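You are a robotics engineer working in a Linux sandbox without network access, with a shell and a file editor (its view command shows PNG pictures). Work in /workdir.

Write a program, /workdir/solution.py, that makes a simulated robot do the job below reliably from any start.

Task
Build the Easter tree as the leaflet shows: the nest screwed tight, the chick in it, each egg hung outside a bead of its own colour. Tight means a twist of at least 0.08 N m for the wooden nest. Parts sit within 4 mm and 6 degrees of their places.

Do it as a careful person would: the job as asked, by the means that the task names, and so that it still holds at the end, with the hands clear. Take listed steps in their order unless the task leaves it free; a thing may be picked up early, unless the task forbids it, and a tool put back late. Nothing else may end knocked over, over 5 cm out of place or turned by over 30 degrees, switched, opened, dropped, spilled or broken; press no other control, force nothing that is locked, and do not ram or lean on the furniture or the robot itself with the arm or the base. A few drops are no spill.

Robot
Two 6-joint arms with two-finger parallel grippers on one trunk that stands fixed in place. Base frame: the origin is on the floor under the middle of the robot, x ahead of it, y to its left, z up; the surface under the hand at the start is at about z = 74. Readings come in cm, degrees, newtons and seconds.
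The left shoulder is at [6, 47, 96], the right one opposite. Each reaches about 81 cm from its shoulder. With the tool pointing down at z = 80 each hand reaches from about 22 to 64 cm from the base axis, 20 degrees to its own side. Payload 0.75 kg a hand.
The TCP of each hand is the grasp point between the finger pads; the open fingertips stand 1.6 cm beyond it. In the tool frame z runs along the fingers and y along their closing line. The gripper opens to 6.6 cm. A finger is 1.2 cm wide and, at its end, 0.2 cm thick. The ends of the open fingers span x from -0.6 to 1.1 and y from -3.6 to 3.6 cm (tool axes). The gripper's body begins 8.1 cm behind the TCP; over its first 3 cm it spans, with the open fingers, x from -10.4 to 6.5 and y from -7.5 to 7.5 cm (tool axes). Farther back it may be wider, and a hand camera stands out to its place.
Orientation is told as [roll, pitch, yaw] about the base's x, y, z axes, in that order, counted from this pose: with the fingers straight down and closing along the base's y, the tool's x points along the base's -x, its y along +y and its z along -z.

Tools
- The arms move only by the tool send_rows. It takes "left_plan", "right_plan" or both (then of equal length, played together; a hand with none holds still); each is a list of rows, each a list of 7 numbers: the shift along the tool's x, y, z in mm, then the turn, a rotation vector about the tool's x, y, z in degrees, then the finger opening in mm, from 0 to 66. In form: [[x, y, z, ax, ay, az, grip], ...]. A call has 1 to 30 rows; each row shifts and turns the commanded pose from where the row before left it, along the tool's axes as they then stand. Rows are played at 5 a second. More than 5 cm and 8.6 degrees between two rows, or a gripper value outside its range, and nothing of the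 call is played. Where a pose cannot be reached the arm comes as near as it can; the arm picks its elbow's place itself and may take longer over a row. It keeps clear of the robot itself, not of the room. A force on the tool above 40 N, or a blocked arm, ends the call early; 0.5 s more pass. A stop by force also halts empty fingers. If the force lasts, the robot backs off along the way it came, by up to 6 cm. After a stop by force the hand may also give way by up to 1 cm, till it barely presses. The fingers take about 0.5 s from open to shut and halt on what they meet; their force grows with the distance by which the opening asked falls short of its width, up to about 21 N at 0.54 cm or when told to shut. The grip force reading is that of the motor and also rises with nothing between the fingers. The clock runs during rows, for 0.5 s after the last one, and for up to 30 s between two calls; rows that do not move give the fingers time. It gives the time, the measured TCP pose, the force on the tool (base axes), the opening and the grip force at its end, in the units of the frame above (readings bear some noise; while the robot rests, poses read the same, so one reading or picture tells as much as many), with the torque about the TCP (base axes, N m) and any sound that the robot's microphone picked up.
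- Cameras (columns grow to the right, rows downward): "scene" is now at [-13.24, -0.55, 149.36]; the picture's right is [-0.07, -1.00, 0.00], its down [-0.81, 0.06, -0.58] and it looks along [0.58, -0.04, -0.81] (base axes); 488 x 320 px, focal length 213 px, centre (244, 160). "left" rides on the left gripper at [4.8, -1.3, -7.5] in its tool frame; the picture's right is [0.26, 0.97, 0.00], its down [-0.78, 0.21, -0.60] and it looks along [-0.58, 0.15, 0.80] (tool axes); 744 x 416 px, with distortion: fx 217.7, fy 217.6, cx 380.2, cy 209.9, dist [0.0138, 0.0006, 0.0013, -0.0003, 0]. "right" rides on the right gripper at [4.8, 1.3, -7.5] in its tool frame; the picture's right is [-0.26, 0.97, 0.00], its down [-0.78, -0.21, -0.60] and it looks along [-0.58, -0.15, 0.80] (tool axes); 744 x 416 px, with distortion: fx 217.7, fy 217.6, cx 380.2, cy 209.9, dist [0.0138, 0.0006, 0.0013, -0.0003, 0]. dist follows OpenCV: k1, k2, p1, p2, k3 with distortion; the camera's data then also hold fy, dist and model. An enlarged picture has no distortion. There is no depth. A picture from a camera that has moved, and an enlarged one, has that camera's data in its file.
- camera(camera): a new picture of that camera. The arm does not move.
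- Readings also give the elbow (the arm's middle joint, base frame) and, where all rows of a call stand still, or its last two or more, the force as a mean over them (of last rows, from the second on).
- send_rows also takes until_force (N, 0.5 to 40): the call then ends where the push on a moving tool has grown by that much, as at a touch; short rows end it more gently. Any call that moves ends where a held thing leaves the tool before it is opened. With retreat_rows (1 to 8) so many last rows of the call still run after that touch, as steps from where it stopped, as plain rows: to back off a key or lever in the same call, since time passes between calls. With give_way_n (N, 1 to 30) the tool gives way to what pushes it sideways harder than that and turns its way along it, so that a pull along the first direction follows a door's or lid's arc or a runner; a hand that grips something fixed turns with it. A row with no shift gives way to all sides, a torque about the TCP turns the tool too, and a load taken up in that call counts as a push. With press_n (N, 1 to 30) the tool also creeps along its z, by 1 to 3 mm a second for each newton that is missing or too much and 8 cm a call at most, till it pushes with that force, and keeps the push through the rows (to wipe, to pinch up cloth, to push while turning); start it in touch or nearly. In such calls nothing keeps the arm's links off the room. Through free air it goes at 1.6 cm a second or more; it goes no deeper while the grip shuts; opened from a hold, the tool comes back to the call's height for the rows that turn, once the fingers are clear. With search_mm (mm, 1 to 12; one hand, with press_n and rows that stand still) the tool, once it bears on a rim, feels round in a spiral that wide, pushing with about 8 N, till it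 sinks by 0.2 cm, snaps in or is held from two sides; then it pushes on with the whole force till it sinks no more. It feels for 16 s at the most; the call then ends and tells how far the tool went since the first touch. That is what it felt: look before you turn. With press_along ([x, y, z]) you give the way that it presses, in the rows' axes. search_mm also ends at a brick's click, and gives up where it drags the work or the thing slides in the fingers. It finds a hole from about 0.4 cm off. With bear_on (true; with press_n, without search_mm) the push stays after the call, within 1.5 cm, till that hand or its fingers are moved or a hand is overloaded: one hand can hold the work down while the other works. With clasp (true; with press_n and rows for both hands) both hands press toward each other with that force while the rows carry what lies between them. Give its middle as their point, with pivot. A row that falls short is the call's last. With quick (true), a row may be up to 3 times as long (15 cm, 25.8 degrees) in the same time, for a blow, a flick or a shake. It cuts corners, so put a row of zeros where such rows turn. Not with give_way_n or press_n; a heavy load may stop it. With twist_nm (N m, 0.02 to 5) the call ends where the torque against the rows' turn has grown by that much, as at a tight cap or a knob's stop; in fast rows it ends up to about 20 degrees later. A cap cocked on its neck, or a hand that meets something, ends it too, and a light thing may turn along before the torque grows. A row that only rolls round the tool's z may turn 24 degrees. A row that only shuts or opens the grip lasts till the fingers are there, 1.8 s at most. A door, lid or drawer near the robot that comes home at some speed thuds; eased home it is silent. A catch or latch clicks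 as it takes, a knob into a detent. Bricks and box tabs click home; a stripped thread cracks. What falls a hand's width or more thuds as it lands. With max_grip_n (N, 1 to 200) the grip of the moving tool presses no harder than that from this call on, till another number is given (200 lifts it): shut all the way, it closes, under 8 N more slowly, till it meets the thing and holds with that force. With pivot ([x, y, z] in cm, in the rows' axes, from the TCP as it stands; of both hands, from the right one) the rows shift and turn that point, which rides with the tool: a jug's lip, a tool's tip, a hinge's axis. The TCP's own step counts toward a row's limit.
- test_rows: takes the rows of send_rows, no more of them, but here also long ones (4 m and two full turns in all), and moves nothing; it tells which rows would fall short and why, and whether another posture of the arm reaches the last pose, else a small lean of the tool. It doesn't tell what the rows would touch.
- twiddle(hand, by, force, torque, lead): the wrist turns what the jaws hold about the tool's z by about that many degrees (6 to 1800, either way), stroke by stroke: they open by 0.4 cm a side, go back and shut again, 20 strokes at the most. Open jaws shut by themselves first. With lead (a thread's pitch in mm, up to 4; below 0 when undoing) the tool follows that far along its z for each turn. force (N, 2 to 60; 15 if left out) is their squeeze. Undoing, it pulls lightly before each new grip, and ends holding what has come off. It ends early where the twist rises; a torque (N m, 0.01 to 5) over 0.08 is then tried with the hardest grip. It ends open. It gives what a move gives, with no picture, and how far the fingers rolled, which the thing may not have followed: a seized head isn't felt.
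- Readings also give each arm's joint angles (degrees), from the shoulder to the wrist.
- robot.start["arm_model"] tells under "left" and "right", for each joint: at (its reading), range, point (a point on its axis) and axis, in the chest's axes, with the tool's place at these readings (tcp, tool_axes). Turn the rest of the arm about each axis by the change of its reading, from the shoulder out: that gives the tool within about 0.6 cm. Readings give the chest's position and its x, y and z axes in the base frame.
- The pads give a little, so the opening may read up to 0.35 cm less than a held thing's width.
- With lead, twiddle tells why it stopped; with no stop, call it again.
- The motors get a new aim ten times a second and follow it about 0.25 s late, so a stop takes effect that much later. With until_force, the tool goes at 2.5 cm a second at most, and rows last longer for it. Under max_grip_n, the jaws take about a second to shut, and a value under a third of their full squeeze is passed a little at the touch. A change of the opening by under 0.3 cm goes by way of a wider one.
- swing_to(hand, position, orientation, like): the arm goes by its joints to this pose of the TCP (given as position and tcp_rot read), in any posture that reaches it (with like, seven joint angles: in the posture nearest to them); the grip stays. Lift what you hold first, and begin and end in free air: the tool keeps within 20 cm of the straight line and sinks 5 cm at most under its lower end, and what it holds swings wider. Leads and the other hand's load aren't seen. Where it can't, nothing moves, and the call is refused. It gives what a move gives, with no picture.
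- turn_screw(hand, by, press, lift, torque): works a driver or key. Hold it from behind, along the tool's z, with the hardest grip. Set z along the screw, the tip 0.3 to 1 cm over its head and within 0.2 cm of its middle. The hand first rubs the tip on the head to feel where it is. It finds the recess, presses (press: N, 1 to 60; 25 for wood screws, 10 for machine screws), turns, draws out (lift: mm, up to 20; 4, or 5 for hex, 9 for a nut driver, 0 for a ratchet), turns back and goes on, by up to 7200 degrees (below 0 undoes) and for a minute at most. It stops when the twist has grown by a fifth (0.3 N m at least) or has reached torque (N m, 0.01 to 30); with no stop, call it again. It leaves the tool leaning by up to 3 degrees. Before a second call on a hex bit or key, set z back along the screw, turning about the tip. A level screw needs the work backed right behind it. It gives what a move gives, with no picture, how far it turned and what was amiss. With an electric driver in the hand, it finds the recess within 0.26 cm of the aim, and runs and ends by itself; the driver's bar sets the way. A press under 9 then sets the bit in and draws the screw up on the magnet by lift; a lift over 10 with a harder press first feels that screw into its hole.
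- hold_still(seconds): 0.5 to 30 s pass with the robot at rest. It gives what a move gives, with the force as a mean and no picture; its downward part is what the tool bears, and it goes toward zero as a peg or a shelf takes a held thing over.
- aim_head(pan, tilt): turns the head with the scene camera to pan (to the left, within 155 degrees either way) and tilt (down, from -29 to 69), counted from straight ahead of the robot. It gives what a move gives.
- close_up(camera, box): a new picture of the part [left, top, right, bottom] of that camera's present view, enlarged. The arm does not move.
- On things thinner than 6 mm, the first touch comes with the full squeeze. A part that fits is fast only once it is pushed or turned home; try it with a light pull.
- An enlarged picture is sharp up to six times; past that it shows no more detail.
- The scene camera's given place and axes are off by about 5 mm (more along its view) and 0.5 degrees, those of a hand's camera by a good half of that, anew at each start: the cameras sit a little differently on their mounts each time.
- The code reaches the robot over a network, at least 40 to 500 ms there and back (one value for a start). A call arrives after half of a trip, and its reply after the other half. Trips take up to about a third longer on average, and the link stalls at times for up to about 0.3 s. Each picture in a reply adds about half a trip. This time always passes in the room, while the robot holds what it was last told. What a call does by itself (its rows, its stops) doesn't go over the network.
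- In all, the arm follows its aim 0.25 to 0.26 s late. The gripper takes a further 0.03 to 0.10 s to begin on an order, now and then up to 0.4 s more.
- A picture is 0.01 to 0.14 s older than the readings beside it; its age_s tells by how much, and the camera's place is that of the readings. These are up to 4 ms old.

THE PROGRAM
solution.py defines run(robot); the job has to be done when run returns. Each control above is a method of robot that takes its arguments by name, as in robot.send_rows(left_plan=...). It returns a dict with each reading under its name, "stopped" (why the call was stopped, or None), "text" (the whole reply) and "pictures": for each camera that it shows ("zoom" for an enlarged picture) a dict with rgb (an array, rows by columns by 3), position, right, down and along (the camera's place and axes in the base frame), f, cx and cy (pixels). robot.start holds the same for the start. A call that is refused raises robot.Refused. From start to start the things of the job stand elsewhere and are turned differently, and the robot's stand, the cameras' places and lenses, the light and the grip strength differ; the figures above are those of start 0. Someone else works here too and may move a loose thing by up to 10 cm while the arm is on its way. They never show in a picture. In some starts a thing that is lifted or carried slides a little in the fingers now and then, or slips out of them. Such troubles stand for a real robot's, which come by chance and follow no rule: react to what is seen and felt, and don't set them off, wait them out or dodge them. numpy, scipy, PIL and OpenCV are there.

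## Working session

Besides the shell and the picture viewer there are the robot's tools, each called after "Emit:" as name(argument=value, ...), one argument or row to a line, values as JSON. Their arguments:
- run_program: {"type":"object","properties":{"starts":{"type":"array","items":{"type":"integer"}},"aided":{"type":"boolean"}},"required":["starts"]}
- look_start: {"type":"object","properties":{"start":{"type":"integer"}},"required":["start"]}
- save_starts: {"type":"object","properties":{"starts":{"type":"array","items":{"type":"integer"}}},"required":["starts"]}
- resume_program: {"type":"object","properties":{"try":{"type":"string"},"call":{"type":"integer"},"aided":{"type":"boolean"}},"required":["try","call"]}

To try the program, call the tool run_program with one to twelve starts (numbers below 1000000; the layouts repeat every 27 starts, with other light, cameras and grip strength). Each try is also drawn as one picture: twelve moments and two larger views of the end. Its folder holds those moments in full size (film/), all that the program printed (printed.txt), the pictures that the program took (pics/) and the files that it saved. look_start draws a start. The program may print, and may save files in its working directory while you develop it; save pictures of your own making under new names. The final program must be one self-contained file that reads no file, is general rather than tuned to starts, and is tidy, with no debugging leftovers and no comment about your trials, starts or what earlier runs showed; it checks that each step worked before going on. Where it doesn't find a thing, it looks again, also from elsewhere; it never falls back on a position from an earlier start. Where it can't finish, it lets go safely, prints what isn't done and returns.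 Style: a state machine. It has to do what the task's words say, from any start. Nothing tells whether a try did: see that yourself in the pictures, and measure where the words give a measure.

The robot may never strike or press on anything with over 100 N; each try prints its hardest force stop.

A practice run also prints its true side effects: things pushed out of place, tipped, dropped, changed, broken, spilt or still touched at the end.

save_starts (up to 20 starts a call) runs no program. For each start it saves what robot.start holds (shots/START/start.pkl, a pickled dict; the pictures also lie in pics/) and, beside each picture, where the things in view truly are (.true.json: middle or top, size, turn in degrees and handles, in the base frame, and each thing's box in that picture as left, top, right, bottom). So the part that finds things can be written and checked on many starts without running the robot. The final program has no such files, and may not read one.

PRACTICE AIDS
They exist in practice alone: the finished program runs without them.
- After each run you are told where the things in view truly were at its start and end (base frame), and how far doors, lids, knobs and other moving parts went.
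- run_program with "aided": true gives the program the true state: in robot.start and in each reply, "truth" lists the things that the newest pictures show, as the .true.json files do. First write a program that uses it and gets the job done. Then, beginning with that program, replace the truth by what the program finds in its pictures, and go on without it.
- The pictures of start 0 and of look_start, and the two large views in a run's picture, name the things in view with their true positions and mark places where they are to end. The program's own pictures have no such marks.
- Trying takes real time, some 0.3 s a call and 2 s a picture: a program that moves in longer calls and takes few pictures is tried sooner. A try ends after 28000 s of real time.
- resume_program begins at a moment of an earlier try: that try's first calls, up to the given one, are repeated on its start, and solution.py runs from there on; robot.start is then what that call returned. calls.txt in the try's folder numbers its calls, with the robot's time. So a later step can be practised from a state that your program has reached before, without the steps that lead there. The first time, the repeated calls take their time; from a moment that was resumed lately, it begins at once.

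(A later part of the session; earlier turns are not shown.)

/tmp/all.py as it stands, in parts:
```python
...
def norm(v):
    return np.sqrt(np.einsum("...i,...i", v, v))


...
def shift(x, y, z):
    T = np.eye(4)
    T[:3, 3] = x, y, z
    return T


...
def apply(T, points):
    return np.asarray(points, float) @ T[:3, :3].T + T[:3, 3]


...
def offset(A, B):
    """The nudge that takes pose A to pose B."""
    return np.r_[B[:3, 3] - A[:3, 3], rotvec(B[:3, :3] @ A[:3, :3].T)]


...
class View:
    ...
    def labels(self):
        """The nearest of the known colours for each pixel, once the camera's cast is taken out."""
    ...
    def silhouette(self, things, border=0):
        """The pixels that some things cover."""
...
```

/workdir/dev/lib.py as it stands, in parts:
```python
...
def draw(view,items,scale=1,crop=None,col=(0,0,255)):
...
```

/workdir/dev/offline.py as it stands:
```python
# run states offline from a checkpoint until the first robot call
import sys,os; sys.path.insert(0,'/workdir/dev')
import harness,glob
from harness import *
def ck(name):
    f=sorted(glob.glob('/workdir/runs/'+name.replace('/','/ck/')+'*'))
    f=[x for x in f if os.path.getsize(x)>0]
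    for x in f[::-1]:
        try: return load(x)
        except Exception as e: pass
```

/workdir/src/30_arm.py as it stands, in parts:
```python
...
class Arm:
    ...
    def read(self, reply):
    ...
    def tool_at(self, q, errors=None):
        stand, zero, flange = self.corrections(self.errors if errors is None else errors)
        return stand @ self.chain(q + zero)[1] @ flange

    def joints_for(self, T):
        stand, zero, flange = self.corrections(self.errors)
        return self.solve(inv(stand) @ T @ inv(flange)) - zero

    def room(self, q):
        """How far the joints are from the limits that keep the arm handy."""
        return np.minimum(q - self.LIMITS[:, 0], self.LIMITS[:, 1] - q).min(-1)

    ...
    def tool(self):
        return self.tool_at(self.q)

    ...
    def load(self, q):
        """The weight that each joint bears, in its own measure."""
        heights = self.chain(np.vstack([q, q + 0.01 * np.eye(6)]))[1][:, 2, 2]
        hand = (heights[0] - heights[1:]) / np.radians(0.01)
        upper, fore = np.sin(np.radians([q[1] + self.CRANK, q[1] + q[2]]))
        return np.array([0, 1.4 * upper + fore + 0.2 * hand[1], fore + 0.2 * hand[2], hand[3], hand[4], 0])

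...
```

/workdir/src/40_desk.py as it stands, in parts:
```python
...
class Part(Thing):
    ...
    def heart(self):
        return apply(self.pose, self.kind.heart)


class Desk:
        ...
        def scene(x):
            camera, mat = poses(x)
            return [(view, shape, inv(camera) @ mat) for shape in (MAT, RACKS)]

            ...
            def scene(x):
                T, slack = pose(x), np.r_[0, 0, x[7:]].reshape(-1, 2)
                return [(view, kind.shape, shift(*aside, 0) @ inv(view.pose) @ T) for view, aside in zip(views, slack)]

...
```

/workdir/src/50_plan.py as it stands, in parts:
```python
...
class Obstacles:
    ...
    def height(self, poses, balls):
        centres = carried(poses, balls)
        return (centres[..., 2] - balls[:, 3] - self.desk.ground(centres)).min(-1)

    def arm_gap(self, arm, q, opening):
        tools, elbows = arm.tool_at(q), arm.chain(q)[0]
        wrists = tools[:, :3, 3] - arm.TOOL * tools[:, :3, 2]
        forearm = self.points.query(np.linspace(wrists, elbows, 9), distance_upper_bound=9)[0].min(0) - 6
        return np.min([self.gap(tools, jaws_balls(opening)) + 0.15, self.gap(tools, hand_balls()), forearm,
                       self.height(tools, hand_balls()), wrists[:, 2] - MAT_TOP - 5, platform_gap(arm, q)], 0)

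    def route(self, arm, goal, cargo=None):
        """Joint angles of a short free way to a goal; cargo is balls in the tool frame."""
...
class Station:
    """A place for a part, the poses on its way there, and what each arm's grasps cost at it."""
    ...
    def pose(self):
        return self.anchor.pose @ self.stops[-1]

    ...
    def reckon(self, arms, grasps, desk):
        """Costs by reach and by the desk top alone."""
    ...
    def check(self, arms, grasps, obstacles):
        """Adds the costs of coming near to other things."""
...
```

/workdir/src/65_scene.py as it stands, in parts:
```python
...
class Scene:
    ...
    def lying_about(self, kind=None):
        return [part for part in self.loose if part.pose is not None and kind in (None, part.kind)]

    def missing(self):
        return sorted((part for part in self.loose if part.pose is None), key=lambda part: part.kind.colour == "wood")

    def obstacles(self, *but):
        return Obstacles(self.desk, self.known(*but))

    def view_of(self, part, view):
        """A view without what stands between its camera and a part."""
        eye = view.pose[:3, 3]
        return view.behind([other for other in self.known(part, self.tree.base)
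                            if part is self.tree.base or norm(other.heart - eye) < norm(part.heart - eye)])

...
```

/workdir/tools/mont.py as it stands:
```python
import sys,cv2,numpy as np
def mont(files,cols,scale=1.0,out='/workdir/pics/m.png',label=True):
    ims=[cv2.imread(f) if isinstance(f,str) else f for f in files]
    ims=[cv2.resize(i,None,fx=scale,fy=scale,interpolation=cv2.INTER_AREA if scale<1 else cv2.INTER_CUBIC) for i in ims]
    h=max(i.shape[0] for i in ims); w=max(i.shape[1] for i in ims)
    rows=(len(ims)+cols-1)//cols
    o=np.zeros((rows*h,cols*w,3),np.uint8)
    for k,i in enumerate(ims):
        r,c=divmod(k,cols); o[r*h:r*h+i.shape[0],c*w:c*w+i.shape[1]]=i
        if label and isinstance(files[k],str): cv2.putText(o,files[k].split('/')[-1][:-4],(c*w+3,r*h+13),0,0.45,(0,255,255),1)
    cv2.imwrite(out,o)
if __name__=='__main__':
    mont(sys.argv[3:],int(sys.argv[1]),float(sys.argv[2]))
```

```bash
cd /workdir && cat > dev/t_state.py <<'E'
import sys; sys.path.insert(0,'/workdir/dev')
from offline import *
def get(run,pat,k=0): return load(sorted(glob.glob(f'/workdir/runs/{run}/ck/*{pat}*'))[k])[0]
def why(job,p):
    s=Station(p.pose); G=p.kind.grasps; s.reckon(job.arms,G,job.scene.desk); a=np.isfinite(s.costs).sum(1); s.check(job.arms,G,job.scene.obstacles(p))
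    print(p.kind.name,p.heart,'axis',p.pose[:3,2],'reach',a,'free',np.isfinite(s.costs).sum(1),'dist',[norm((p.heart-x.shoulder)[:2]).round(1).item() for x in job.arms],'leaflet',apply(inv(job.scene.desk.leaflet.pose),p.heart))
E
cat > /tmp/p.py <<'E'
import sys; sys.path.insert(0,'/workdir/dev')
from t_state import *
for r in('029_start9','029_start15'):
    job=get(r,'make_room')
    for p in job.scene.lying_about():
        if p.heart[0]>62 or p.kind is BOWL: why(job,p)
    print([p.kind.name for p in job.scene.missing()])
E
python3 /tmp/p.py; awk '$1>=788 && $1<=826' runs/029_start10/log.txt | grep -v "CHOOSE\|RECOVER\|SURVEY" | cut -c1-170; grep -m2 " find " runs/029_start10/log.txt | tail -1 | tr ';' '\n' | grep egg | tr '\n' ';'; cd runs; python3 ../tools/mont.py 1 0.75 $(ls 029_start10/ov/*find.jpg | head -1) $(ls 029_start15/ov/*find.jpg | head -1)
```

```text
short trunk piece [65.55  8.46 75.6 ] axis [1.   0.04 0.02] reach [0 0] free [0 0] dist [81.4, 70.9] leaflet [-6.64 25.01 -1.46]
studded trunk piece [66.09 14.1  75.7 ] axis [-0. -0.  1.] reach [ 0 21] free [ 0 11] dist [85.7, 68.5] leaflet [-6.86 30.67 -1.46]
nest [50.89 17.32 75.17] axis [0.   0.39 0.92] reach [  0 122] free [ 0 83] dist [78.4, 53.8] leaflet [-20.55  31.87  -8.72]
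blue egg [ 71.76 -53.97  76.  ] axis [ 0. -0.  1.] reach [63  0] free [22  0] dist [66.1, 120.5] leaflet [  6.08 -36.07   5.19]
[]
nest [46.25 24.69 75.71] axis [ 0.02 -0.    1.  ] reach [  0 171] free [  0 157] dist [82.2, 46.0] leaflet [-24.49  35.74 -10.04]
chick [71.71 20.08 75.2 ] axis [ 0.97  0.02 -0.24] reach [0 0] free [0 0] dist [93.9, 71.0] leaflet [-1.41 30.95  0.65]
pink egg [ 72.26 -49.2   75.5 ] axis [ 0.97  0.23 -0.06] reach [13  0] free [7 0] dist [66.3, 116.8] leaflet [ -1.52 -38.34   0.93]
yellow egg [ 72.72 -38.33  76.  ] axis [ 0. -0.  1.] reach [45  0] free [21  0] dist [67.3, 108.3] leaflet [ -1.25 -27.47   1.61]
[]
795    find pink egg NONE
795 SEARCH t=1227 cpu=115 
798    fit orient sup 0.60 n 855 [0.7 0.4 0.7] [-0.06 -0.02  0.06  0.01  0.11  0.12]
799    find pink egg [ 31. -12.] t0 m6
799 APPROACH t=1238 cpu=119 left pink egg at [ 31. -12.] t0 w3.0 p-45 tool h-97 t45 -> set_down [40.  3.] t0 tool h-120 t45
802    fit orient sup 0.79 n 410 [0.8 0.1 0.8] [-0.02  0.13 -0.   -0.1   0.07 -0.08]
803    fit locate pink egg sup 0.07 [-0.67  0.24 -0.01 -0.   -0.03 -5.63]
803    fit locate pink egg sup 0.11 [-0.13 -0.11  0.03  0.01  0.04  8.01]
803 !! Setback: the pink egg is not where it was seen
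812    find pink egg NONE
812 SEARCH t=1257 cpu=121 
815    fit orient sup 0.67 n 585 [0.7 0.9 0.6] [ 0.   -0.02  0.06 -0.05 -0.03  0.  ]
817    find pink egg [ 31. -12.] t0 m3
817 APPROACH t=1269 cpu=123 right pink egg at [ 31. -12.] t0 w3.0 p45 tool h78 t44 -> hang [ 30. -12.] t11 tool h90 t46
820    fit orient sup 0.54 n 405 [0.9 0.1 0.5] [-0.02 -0.03  0.   -0.02 -0.08 -0.07]
821    fit locate pink egg sup 0.03 [ 0.06 -0.56 -0.01  0.01 -0.   -2.65]
821    fit locate pink egg sup 0.03 [ 0.14 -0.    0.01 -0.    0.    1.02]
821 !! Setback: the pink egg is not where it was seen
 pink egg [ 45. -41.] t0 m15; pink egg [ 42. -56.] t94 m14; blue egg [ 29. -42.] t0 m19; blue egg [ 62. -47.] t0 m16; yellow egg [ 34. -50.] t0 m18; yellow egg [ 51. -59.] t0 m14; purple egg [ 48. -29.] t0 m16; purple egg [ 49. -56.] t96 m12;
```

View /workdir/pics/m.png

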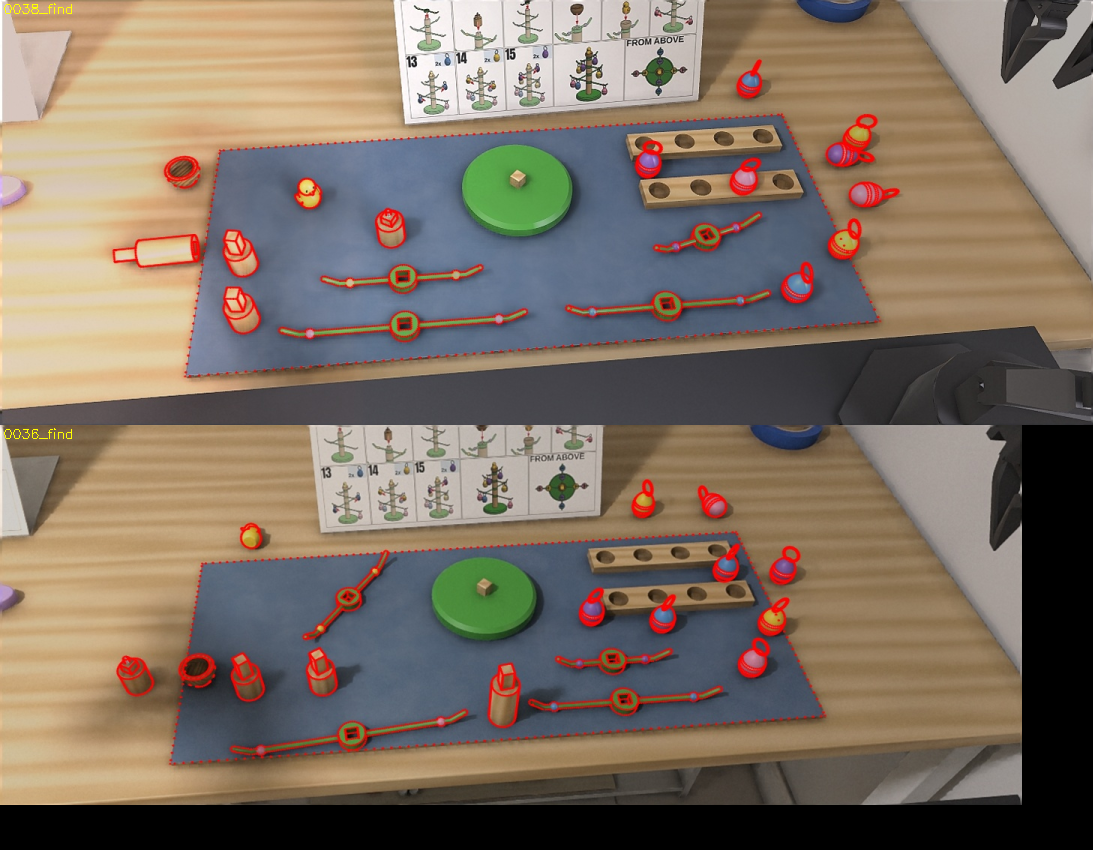

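```bash
cd /workdir && awk '$1>=720 && $1<=795' runs/029_start10/log.txt | grep -v "CHOOSE\|RECOVER\|fit gauge\|weigh" | cut -c1-150 | tail -22; awk '$1>=316 && $1<=336' runs/029_start10/log.txt | grep -v "CHOOSE\|RECOVER\|fit gauge" | cut -c1-150;  awk '$1>=477 && $1<=495' runs/029_start6/log.txt | grep -v "CHOOSE\|RECOVER\|fit gauge" | cut -c1-150; awk '$1>=756 && $1<=766' runs/029_start3/log.txt | cut -c1-150; cat > /tmp/p.py <<'E'
import sys; sys.path.insert(0,'/workdir/dev')
from t_state import *
for r,c in(('1','0732'),('3','0734'),('6','0773'),('6','1012'),('6','1037')):
    job=get('029_start'+r,c+'*recover'); a=job.arm; O=job.scene.obstacles()
    q=a.joints_for(job.part.pose@job.grasp.tool@shift(0,0,-7))
    print(r,c,job.held is not None,O.arm_gap(a,np.array([a.q,q]),4.2),a.q.round(),q.round(),a.room(q).round(),job.part.heart)
job=get('029_start10','07*survey',-1)
print([(p.kind.name,p.heart.round(1)) for p in job.tree.parts[-4:]])
E
python3 /tmp/p.py; ls runs/029_start10/pics | head -5; ls runs/029_start10/pics | wc -l
```

```text
739    fit orient sup 0.59 n 561 [0.7 0.6 0.3] [-0.01 -0.07 -0.02 -0.15 -0.02  0.08]
740    fit locate blue egg sup 0.74 [ 0.05 -0.03 -0.03 -0.04  0.04 -0.11]
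740 TAKE t=1151 cpu=105 
742    fit locate blue egg sup 0.69 [-0.01 -0.04 -0.03 -0.08 -0.03  0.23]
745 CARRY t=1160 cpu=105 
748 HANG t=1167 cpu=105 
753    way [ 0.06 -0.03  0.04] [ 0.09  0.16 -0.36]
758    way [-0.12  0.06 -0.03] [ 0.3   0.12 -0.  ]
761    hung [ 0.2  -0.02 -0.26  0.44 -0.42 -0.25]
764 INSPECT t=1186 cpu=107 
766    inspect 0.68 [-0.02 -0.03 -0.01 -0.41  0.8  -0.46]
766 APPROACH t=1186 cpu=112 right blue egg at [ 62. -47.] t0 w3.0 p15 tool h33 t14 -> set_down [ 38. -45.] t0 tool h-135 t14
768    fit orient sup 0.63 n 639 [0.7 0.5 0.8] [ 0.14  0.12 -0.05  0.02  0.04 -0.07]
769    fit locate blue egg sup 0.73 [ 0.04  0.02 -0.14 -0.01  0.06  3.65]
769 TAKE t=1195 cpu=113 
771    fit locate blue egg sup 0.74 [ 0.08 -0.05 -0.01 -0.   -0.02 -0.22]
776 CARRY t=1207 cpu=113 
779 SET_DOWN t=1214 cpu=113 
780    fit orient sup 0.38 n 651 [0.7 0.6 0.1] [-0.08  0.02  0.    0.07  0.01  0.03]
786 SURVEY t=1224 cpu=113 
795    find pink egg NONE
795 SEARCH t=1227 cpu=115 
316    push [ 0.01 -0.02  0.02  0.49 -1.14 -0.  ] [2.2 2.2 7.2]
319 INSPECT t=441 cpu=54 
321    inspect 0.77 [ 0.04 -0.01 -0.06  0.28 -1.7  -0.  ]
321 APPROACH t=441 cpu=55 left short trunk piece at [38. 22.] t0 w1.4 p45 tool h-100 t45 -> set_down [40. -3.] t0 tool h-90 t45
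324    fit orient sup 0.75 n 130 [0.8 0.  0. ] [-0.03 -0.07  0.04 -0.04  0.03 -0.18]
325    fit locate short trunk piece sup 0.02 [-0.17 -0.12  0.    0.   -0.01  0.31]
325    fit locate short trunk piece sup 0.02 [ 0.03 -0.05  0.    0.    0.01 -1.27]
325 !! Setback: the short trunk piece is not where it was seen
325 SURVEY t=451 cpu=55 
334    find short trunk piece [29. 20.] t0 m16
334 APPROACH t=455 cpu=59 right short trunk piece at [29. 20.] t0 w1.4 p-45 tool h86 t45 -> seat [ 43. -15.] t0 tool h80 t45
336    fit orient sup 0.95 n 104 [0.9 0.  0. ] [ 0.06 -0.04 -0.02 -0.08 -0.15 -0.04]
477    fit orient sup 0.96 n 111 [1. 0. 0.] [ 0.01 -0.07 -0.05 -0.   -0.01 -0.04]
478    fit locate nest sup 0.83 [-0.74 -0.69 -0.01  1.1  -0.94  0.  ]
478 APPROACH t=527 cpu=78 left nest at [64.  8.] t0 w4.2 p-45 tool h-14 t44 -> set_down [41.  2.] t0 tool h-14 t45
480    fit orient sup 0.96 n 113 [1. 0. 0.] [-0.   -0.02 -0.04  0.01  0.   -0.02]
481    fit locate nest sup 0.04 [ 0.26 -0.03  0.01  0.    0.    0.  ]
481    fit locate nest sup 0.05 [-0.13 -0.   -0.01 -2.2   1.66  0.  ]
481 !! Setback: the nest is not where it was seen
481 SURVEY t=529 cpu=78 
488    find nest [60.  4.] t0 m19
488 APPROACH t=533 cpu=81 left nest at [60.  4.] t0 w4.2 p-45 tool h-15 t44 -> set_down [41.  2.] t0 tool h-14 t45
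490    fit orient sup 0.93 n 131 [1.  0.4 0. ] [ 0.02 -0.02 -0.03 -0.   -0.01  0.  ]
491    fit locate nest sup 0.83 [ 0.09  0.03 -0.04 -0.08 -0.01  0.  ]
491 TAKE t=542 cpu=81 
493    fit locate nest sup 0.76 [-0.02  0.03  0.    0.06  0.02  0.  ]
757    fit locate blue egg sup 0.67 [ 0.03 -0.07 -0.01 -0.06  0.12  0.08]
762 CARRY t=1142 cpu=122 
763    fit weigh_up sup 0.77 n 161  [-0.11  0.   -0.02  0.28  0.55 -0.61]
765 !! Setback: the right arm fell short
765 RECOVER t=1154 cpu=123 
766    fit weigh_up sup 0.74 n 161  [ 0.03 -0.01 -0.03  0.03  0.29 -0.03]
1 0732 True [0.56 2.5 ] [-27.  19. 139.  63.  52.  24.] [-37.  10. 136.  51.  63.  30.] 24.0 [ 34.29 -43.98  80.52]
3 0734 True [0.59 2.5 ] [-0. 34. 97. 40. 51. 71.] [-5. 26. 96. 36. 60. 72.] 40.0 [ 52.3  -35.2   80.21]
6 0773 True [0.6 2.5] [ 59.  50.  65. -24.  86. -47.] [ 62.  50.  52. -23.  98. -50.] 16.0 [ 37.52 -11.56  80.64]
6 1012 True [0.57 2.5 ] [   3.   47.   81.   63.   43. -103.] [  -2.   37.   87.   58.   49. -100.] 29.0 [ 63.21 -31.89  80.24]
6 1037 True [0.57 2.5 ] [  -3.   37.   99.   44.   70. -136.] [  -9.   33.   94.   39.   79. -135.] 33.0 [ 45.56 -36.39  80.33]
[('chick', array([ 42.6, -14.7, 101.7])), ('pink egg', array([ 53.9, -17.1,  80.2])), ('pink egg', array([ 31.3, -12.3,  80.2])), ('blue egg', array([ 40.4, -24. ,  84.8]))]
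000_left.json
000_left.png
000_right.json
000_right.png
000_scene.json
1040
```

```bash
cd /workdir && cat > /tmp/p.py <<'E'
import sys; sys.path.insert(0,'/workdir/dev')
from t_state import *
for r,c in(('1','0732'),('3','0734'),('6','0773'),('6','1012'),('6','1037'),('3','0765')):
    job=get('029_start'+r,c+'*recover'); a=job.arm; O=job.scene.obstacles(job.part)
    T=job.station.way[0]@inv(job.held); q=a.joints_for(T); b=job.part.kind.balls
    print(r,c,job.station.action,O.arm_gap(a,np.array([a.q,q]),a.width),O.gap(job.station.way[0][None],b),a.q.round(),q.round(),a.room(q).round())
job=get('029_start10','07*survey',-1); S=job.scene
fs=sorted(glob.glob('runs/029_start10/ov/0795_find.pkl')); v=load(fs[0])[0][0]
for p in job.tree.parts[-4:]:
    free,cover=S.view_of(p,v),v.silhouette([p]); print(p.kind.name,free.hidden[cover].mean(),np.bincount(v.labels[cover&~free.hidden],minlength=8))
cv2.imwrite('pics/m.png',draw(v,[(p.shape,p.pose) for p in job.tree.parts[-4:]],1,600))
E
python3 /tmp/p.py
```

```text
1 0732 hang [2.5  1.25] [1.48] [-27.  19. 139.  63.  52.  24.] [ 57.  51.  54. -42.  70. -73.] 15.0
3 0734 hang [2.5  1.25] [1.48] [-0. 34. 97. 40. 51. 71.] [ 51.  59.  38. -41.  85. -51.] 4.0
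6 0773 hang [1.95 2.09] [1.5] [ 59.  50.  65. -24.  86. -47.] [  7.  21. 105.  30.  72.  95.] 45.0
6 1012 hang [2.5  1.27] [1.56] [   3.   47.   81.   63.   43. -103.] [ 56.  46.  54. -61.  85. 120.] 20.0
6 1037 hang [2.5  0.78] [1.58] [  -3.   37.   99.   44.   70. -136.] [ 53.  36.  65. -46.  72. 105.] 30.0
3 0765 hang [0.27 1.2 ] [1.48] [ 54.  62.  39. -59.  87. 124.] [ 55.  62.  41. -59.  87. 125.] 4.0
chick 0.0 [   0  259   44    0    0    0 1555    0]
pink egg 1.0 [0 0 0 0 0 0 0 0]
pink egg 0.0 [  28   48 1025   78   42    0    3    0]
blue egg 0.0 [381  10  29   0   0 800   0  15]
```

View /workdir/pics/m.png

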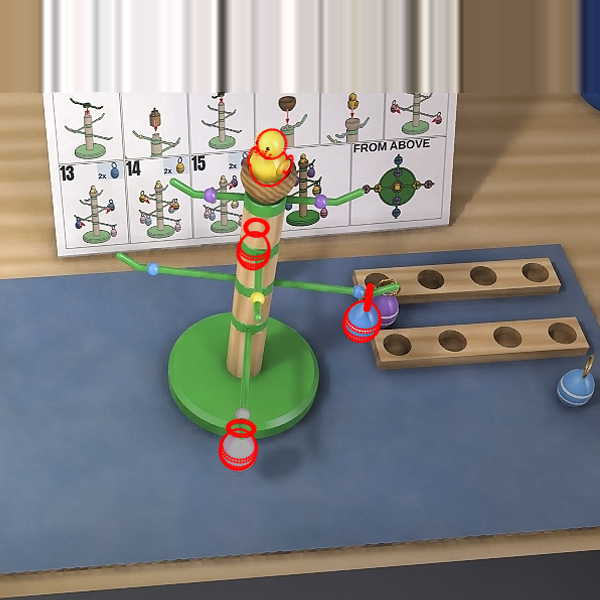

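```bash
cd /workdir && cat > /tmp/p.py <<'E'
import sys; sys.path.insert(0,'/workdir/dev')
from t_state import *
for f in sorted(glob.glob('runs/029_start10/pics/*zoom*.png'),key=os.path.getmtime)[385:415]:
    im=cv2.imread(f)
    if im.shape[1]==488: print(f[-14:],im.mean().round(),(im.min(2)>240).mean().round(3),end=' | ')
print()
for r,c in(('1','0732'),('3','0734'),('6','0773'),('6','1012'),('6','1037')):
    job=get('029_start'+r,c+'*recover'); a=job.arm; O=job.scene.obstacles(job.part)
    T=job.station.way[0]@inv(job.held); q=a.joints_for(a.slack@T); b=job.part.kind.balls; cargo=np.c_[apply(job.held,b[:,:3]),b[:,3]]
    qq=np.array([a.q,q]); print(O.arm_gap(a,qq,a.width),O.gap(a.tool_at(qq),cargo),O.height(a.tool_at(qq),cargo),offset(T,a.slack@T),end=' ')
    for k in range(2):
        t=time.time()
        try: print(len(O.route(a,q,cargo)),round(time.time()-t,1),end=' ')
        except Setback as e: print('fail',end=' ')
    print()
E
python3 /tmp/p.py
```

```text
s/761_zoom.png 132.0 0.02 | s/384_zoom.png 129.0 0.008 | s/541_zoom.png 178.0 0.073 | s/591_zoom.png 133.0 0.014 | s/471_zoom.png 144.0 0.025 | s/030_zoom.png 156.0 0.002 | s/395_zoom.png 124.0 0.018 | s/861_zoom.png 185.0 0.002 | s/692_zoom.png 140.0 0.06 | s/815_zoom.png 137.0 0.044 | s/236_zoom.png 141.0 0.058 | s/356_zoom.png 138.0 0.064 | s/495_zoom.png 136.0 0.016 | s/785_zoom.png 129.0 0.0 | s/367_zoom.png 139.0 0.05 | s/095_zoom.png 211.0 0.065 | 
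[2.5  1.17] [2.5  1.57] [ 3.79 10.44] [ 0.13  0.04  0.04  0.01 -0.   -0.04] 3 0.9 3 1.2 
[2.5  1.24] [2.5  1.51] [ 3.49 10.47] [ 0.14  0.02 -0.05  0.    0.2  -0.1 ] fail 3 1.7 
[1.95 2.07] [1.69 1.45] [ 3.91 10.71] [ 0.03 -0.01  0.09 -0.14 -0.16  0.06] 3 0.7 3 0.5 
[2.5  1.28] [2.42 1.51] [ 3.52 19.69] [-0.   -0.04 -0.03  0.03 -0.19 -0.15] fail 3 1.1 
[2.5  0.76] [2.5  1.54] [ 3.6  19.59] [ 0.01 -0.05 -0.    0.03 -0.01 -0.02] fail 3 2.3 
```

```bash
cd /workdir && cat > /tmp/p.py <<'E'
import sys; sys.path.insert(0,'/workdir/dev')
from t_state import *
L=open('runs/029_start10/calls.txt').read().split('\n'); n=sum('close_up' in l or 'camera' in l for l in L[:786]); 
fs=sorted(glob.glob('runs/029_start10/pics/*zoom*.png'),key=lambda f:int(f.split('/')[-1].split('_')[0]))[n-1:n+8]
print(fs[0]); ims=[cv2.imread(f) for f in fs]
cv2.imwrite('pics/m.png',cv2.resize(np.vstack([np.hstack(ims[k::3]) for k in range(3)]),None,fx=.6,fy=.6))
job=get('029_start10','07*survey',-1); p=job.tree.parts[-2]
for f,im in zip(fs,ims):
    d=json.load(open(f[:-3]+'json')); c=apply(inv(job.scene.head.pose),p.heart); u=(d['f']*c[:2]/c[2]+[d['cx'],d['cy']]).astype(int)
    if 0<u[0]<488 and 0<u[1]<320: print(f,im[u[1]-6:u[1]+14:4,u[0],::-1].tolist())
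E
python3 /tmp/p.py
```

```text
runs/029_start10/pics/842_zoom.pngTraceback (most recent call last):
  File "/tmp/p.py", line 6, in <module>
    cv2.imwrite('pics/m.png',cv2.resize(np.vstack([np.hstack(ims[k::3]) for k in range(3)]),None,fx=.6,fy=.6))
                                                   ~~~~~~~~~^^^^^^^^^^^
    return _nx.concatenate(arrs, 1, dtype=dtype, casting=casting)
           ~~~~~~~~~~~~~~~^^^^^^^^^^^^^^^^^^^^^^^^^^^^^^^^^^^^^^^
ValueError: all the input array dimensions except for the concatenation axis must match exactly, but along dimension 0, the array at index 0 has size 320 and the array at index 2 has size 417
```

View /workdir/pics/m.png

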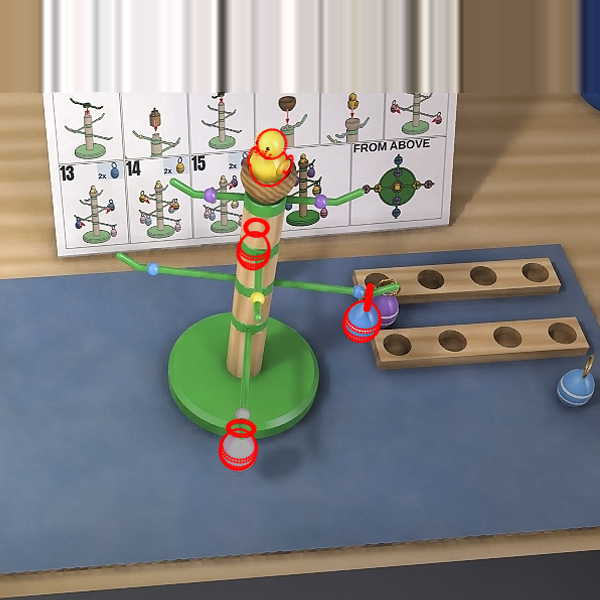

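```bash
cd /workdir && sed -i '/imwrite/d; s/\[n-1:n+8\]/[n-4:n+8]/' /tmp/p.py && python3 /tmp/p.py
```

```text
runs/029_start10/pics/833_zoom.png
runs/029_start10/pics/833_zoom.png [[89, 104, 126], [86, 99, 122], [83, 95, 117], [79, 91, 111], [83, 84, 93]]
runs/029_start10/pics/834_zoom.png [[90, 105, 130], [84, 97, 120], [78, 90, 110], [104, 94, 89], [142, 118, 91]]
runs/029_start10/pics/836_zoom.png [[87, 101, 124], [88, 103, 126], [88, 102, 127], [92, 105, 129], [88, 103, 125]]
runs/029_start10/pics/845_zoom.png [[255, 254, 255], [255, 255, 255], [253, 252, 252], [254, 252, 254], [255, 247, 255]]
runs/029_start10/pics/847_zoom.png [[255, 255, 255], [253, 252, 254], [255, 255, 255], [252, 249, 252], [255, 246, 255]]
runs/029_start10/pics/852_zoom.png [[109, 190, 92], [101, 180, 83], [100, 176, 83], [115, 193, 100], [113, 159, 120]]
```

```bash
cd /workdir && python3 -c "
import pickle; d=pickle.load(open('shots/1/start.pkl','rb')); print(d['arm_model']['right']['range'],d['arm_model']['left']['range'])"; cat runs/029*/log.txt | grep "fit locate" | sed 's/.*locate \(.*\) sup \([0-9.]*\).*/\2 \1/' | sort -n | awk '$1>0.2 && $1<0.58' | tr '\n' ';'; echo; cat runs/029*/log.txt | grep "  inspect" | awk '{print $3}' | sort -n | head -8 | tr '\n' ' '; grep -h "twisted\| twist " runs/029_start{1,3,6,10}/log.txt | awk '/twisted/{print prev; print} {prev=($2=="twist")?$0:""}' | grep . | cut -c1-110
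```

```text
[[-175.0, 175.0], [-104.0, 70.0], [0.0, 0.0], [2.0, 178.0], [-175.0, 175.0], [-105.0, 126.0], [-175.0, 175.0]] [[-175.0, 175.0], [-104.0, 70.0], [0.0, 0.0], [2.0, 178.0], [-175.0, 175.0], [-105.0, 126.0], [-175.0, 175.0]]
0.40 chick;0.41 chick;0.42 chick;0.42 studded trunk piece;0.43 short trunk piece;0.43 short trunk piece;0.44 short trunk piece;0.44 studded trunk piece;0.46 studded trunk piece;0.54 yellow egg;0.55 chick;0.56 chick;0.57 purple egg;0.57 short trunk piece;0.57 short trunk piece;0.57 studded trunk piece;
0.25 0.45 0.49 0.5 0.52 0.53 0.58 0.59 518    twist 69.41779141937626 0.18592522596976735 1.000601247310314
519    twisted 15.853005491685849 0.18592522596976735 [-20.2, -25.1, -29.3, -31.2]
521    twisted 6.006734265772934 -0.025873452786264902 [-19.2, -21.4, -23.3, -21.3]
523    twisted -0.5695364474771054 -0.010379235644552115 [-18.9, -19.1, -20.7, -14.7]
554    twist 60.72859398942492 0.21877090460382467 1.2299163475443677
555    twisted 18.319417305447956 0.21877090460382467 [-25.9, -30.7, -34.7, -39.0]
557    twisted 8.46309383417369 -0.02893084608007522 [-24.5, -27.2, -27.5, -29.1]
559    twisted 1.0765404682873054 -0.019061901057311103 [-24.3, -26.8, -24.0, -21.8]
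651    twist 67.18710629923177 0.20146817808858677 0.9195626453822854
652    twisted 19.91853316689796 0.20146817808858677 [-23.7, -28.2, -32.1, -38.0]
654    twisted 9.572913447961298 -0.005177455394057399 [-22.0, -24.7, -26.2, -27.7]
656    twisted 4.58899641624572 -0.03714271245393089 [-21.8, -24.3, -22.6, -22.7]
603    twist 68.2582668263327 0.19738095305711792 1.0867621183523823
604    twisted 19.73978379320829 0.19738095305711792 [-15.4, -20.3, -22.9, -29.5]
606    twisted 11.662863162500031 -0.0247430705936143 [-13.9, -15.9, -20.7, -21.4]
608    twisted 4.2992855659269935 -0.006226372938056629 [-13.5, -15.8, -13.3, -14.0]
```

```bash
cd /workdir && python3 - <<'E'
import json,glob,numpy as np
xs=set()
for s in range(27):
    for f in glob.glob(f'/workdir/shots/{s}/pics/*.true.json'):
        d=json.load(open(f)); d=d if isinstance(d,list) else d.get('things',d)
        for t in d:
            c=t.get('centre') or t.get('middle')
            if c and any(k in t['name'] for k in('egg','trunk','branch','chick','nest')): xs.add((round(float(min(np.hypot(c[0]-6,c[1]-y) for y in(47,-47))),1),s,t['name'],tuple(c)))
print(*sorted(xs)[-12:],sep='\n')
E
```

```text
(66.8, 14, 'studded trunk piece', (63.8, 13.5, 76.7))
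(66.8, 25, 'hanging egg', (72.8, -49.4, 77.1))
(66.9, 4, 'short trunk piece', (63.5, 12.8, 77.1))
(67.0, 4, 'short trunk piece', (56.9, 3.4, 77.7))
(67.3, 15, 'hanging egg', (73.3, -48.8, 75.4))
(67.8, 9, 'studded trunk piece', (65.6, 14.7, 76.7))
(68.4, 6, 'short trunk piece', (68.9, 20.2, 77.4))
(69.6, 6, 'short trunk piece', (59.9, -2.9, 77.7))
(69.7, 11, 'short trunk piece', (72.0, 24.5, 77.1))
(70.1, 23, 'short trunk piece', (64.4, 8.3, 77.1))
(70.9, 15, 'wooden chick', (71.7, 20.4, 75.2))
(71.3, 9, 'short trunk piece', (66.5, 9.2, 75.6))
```

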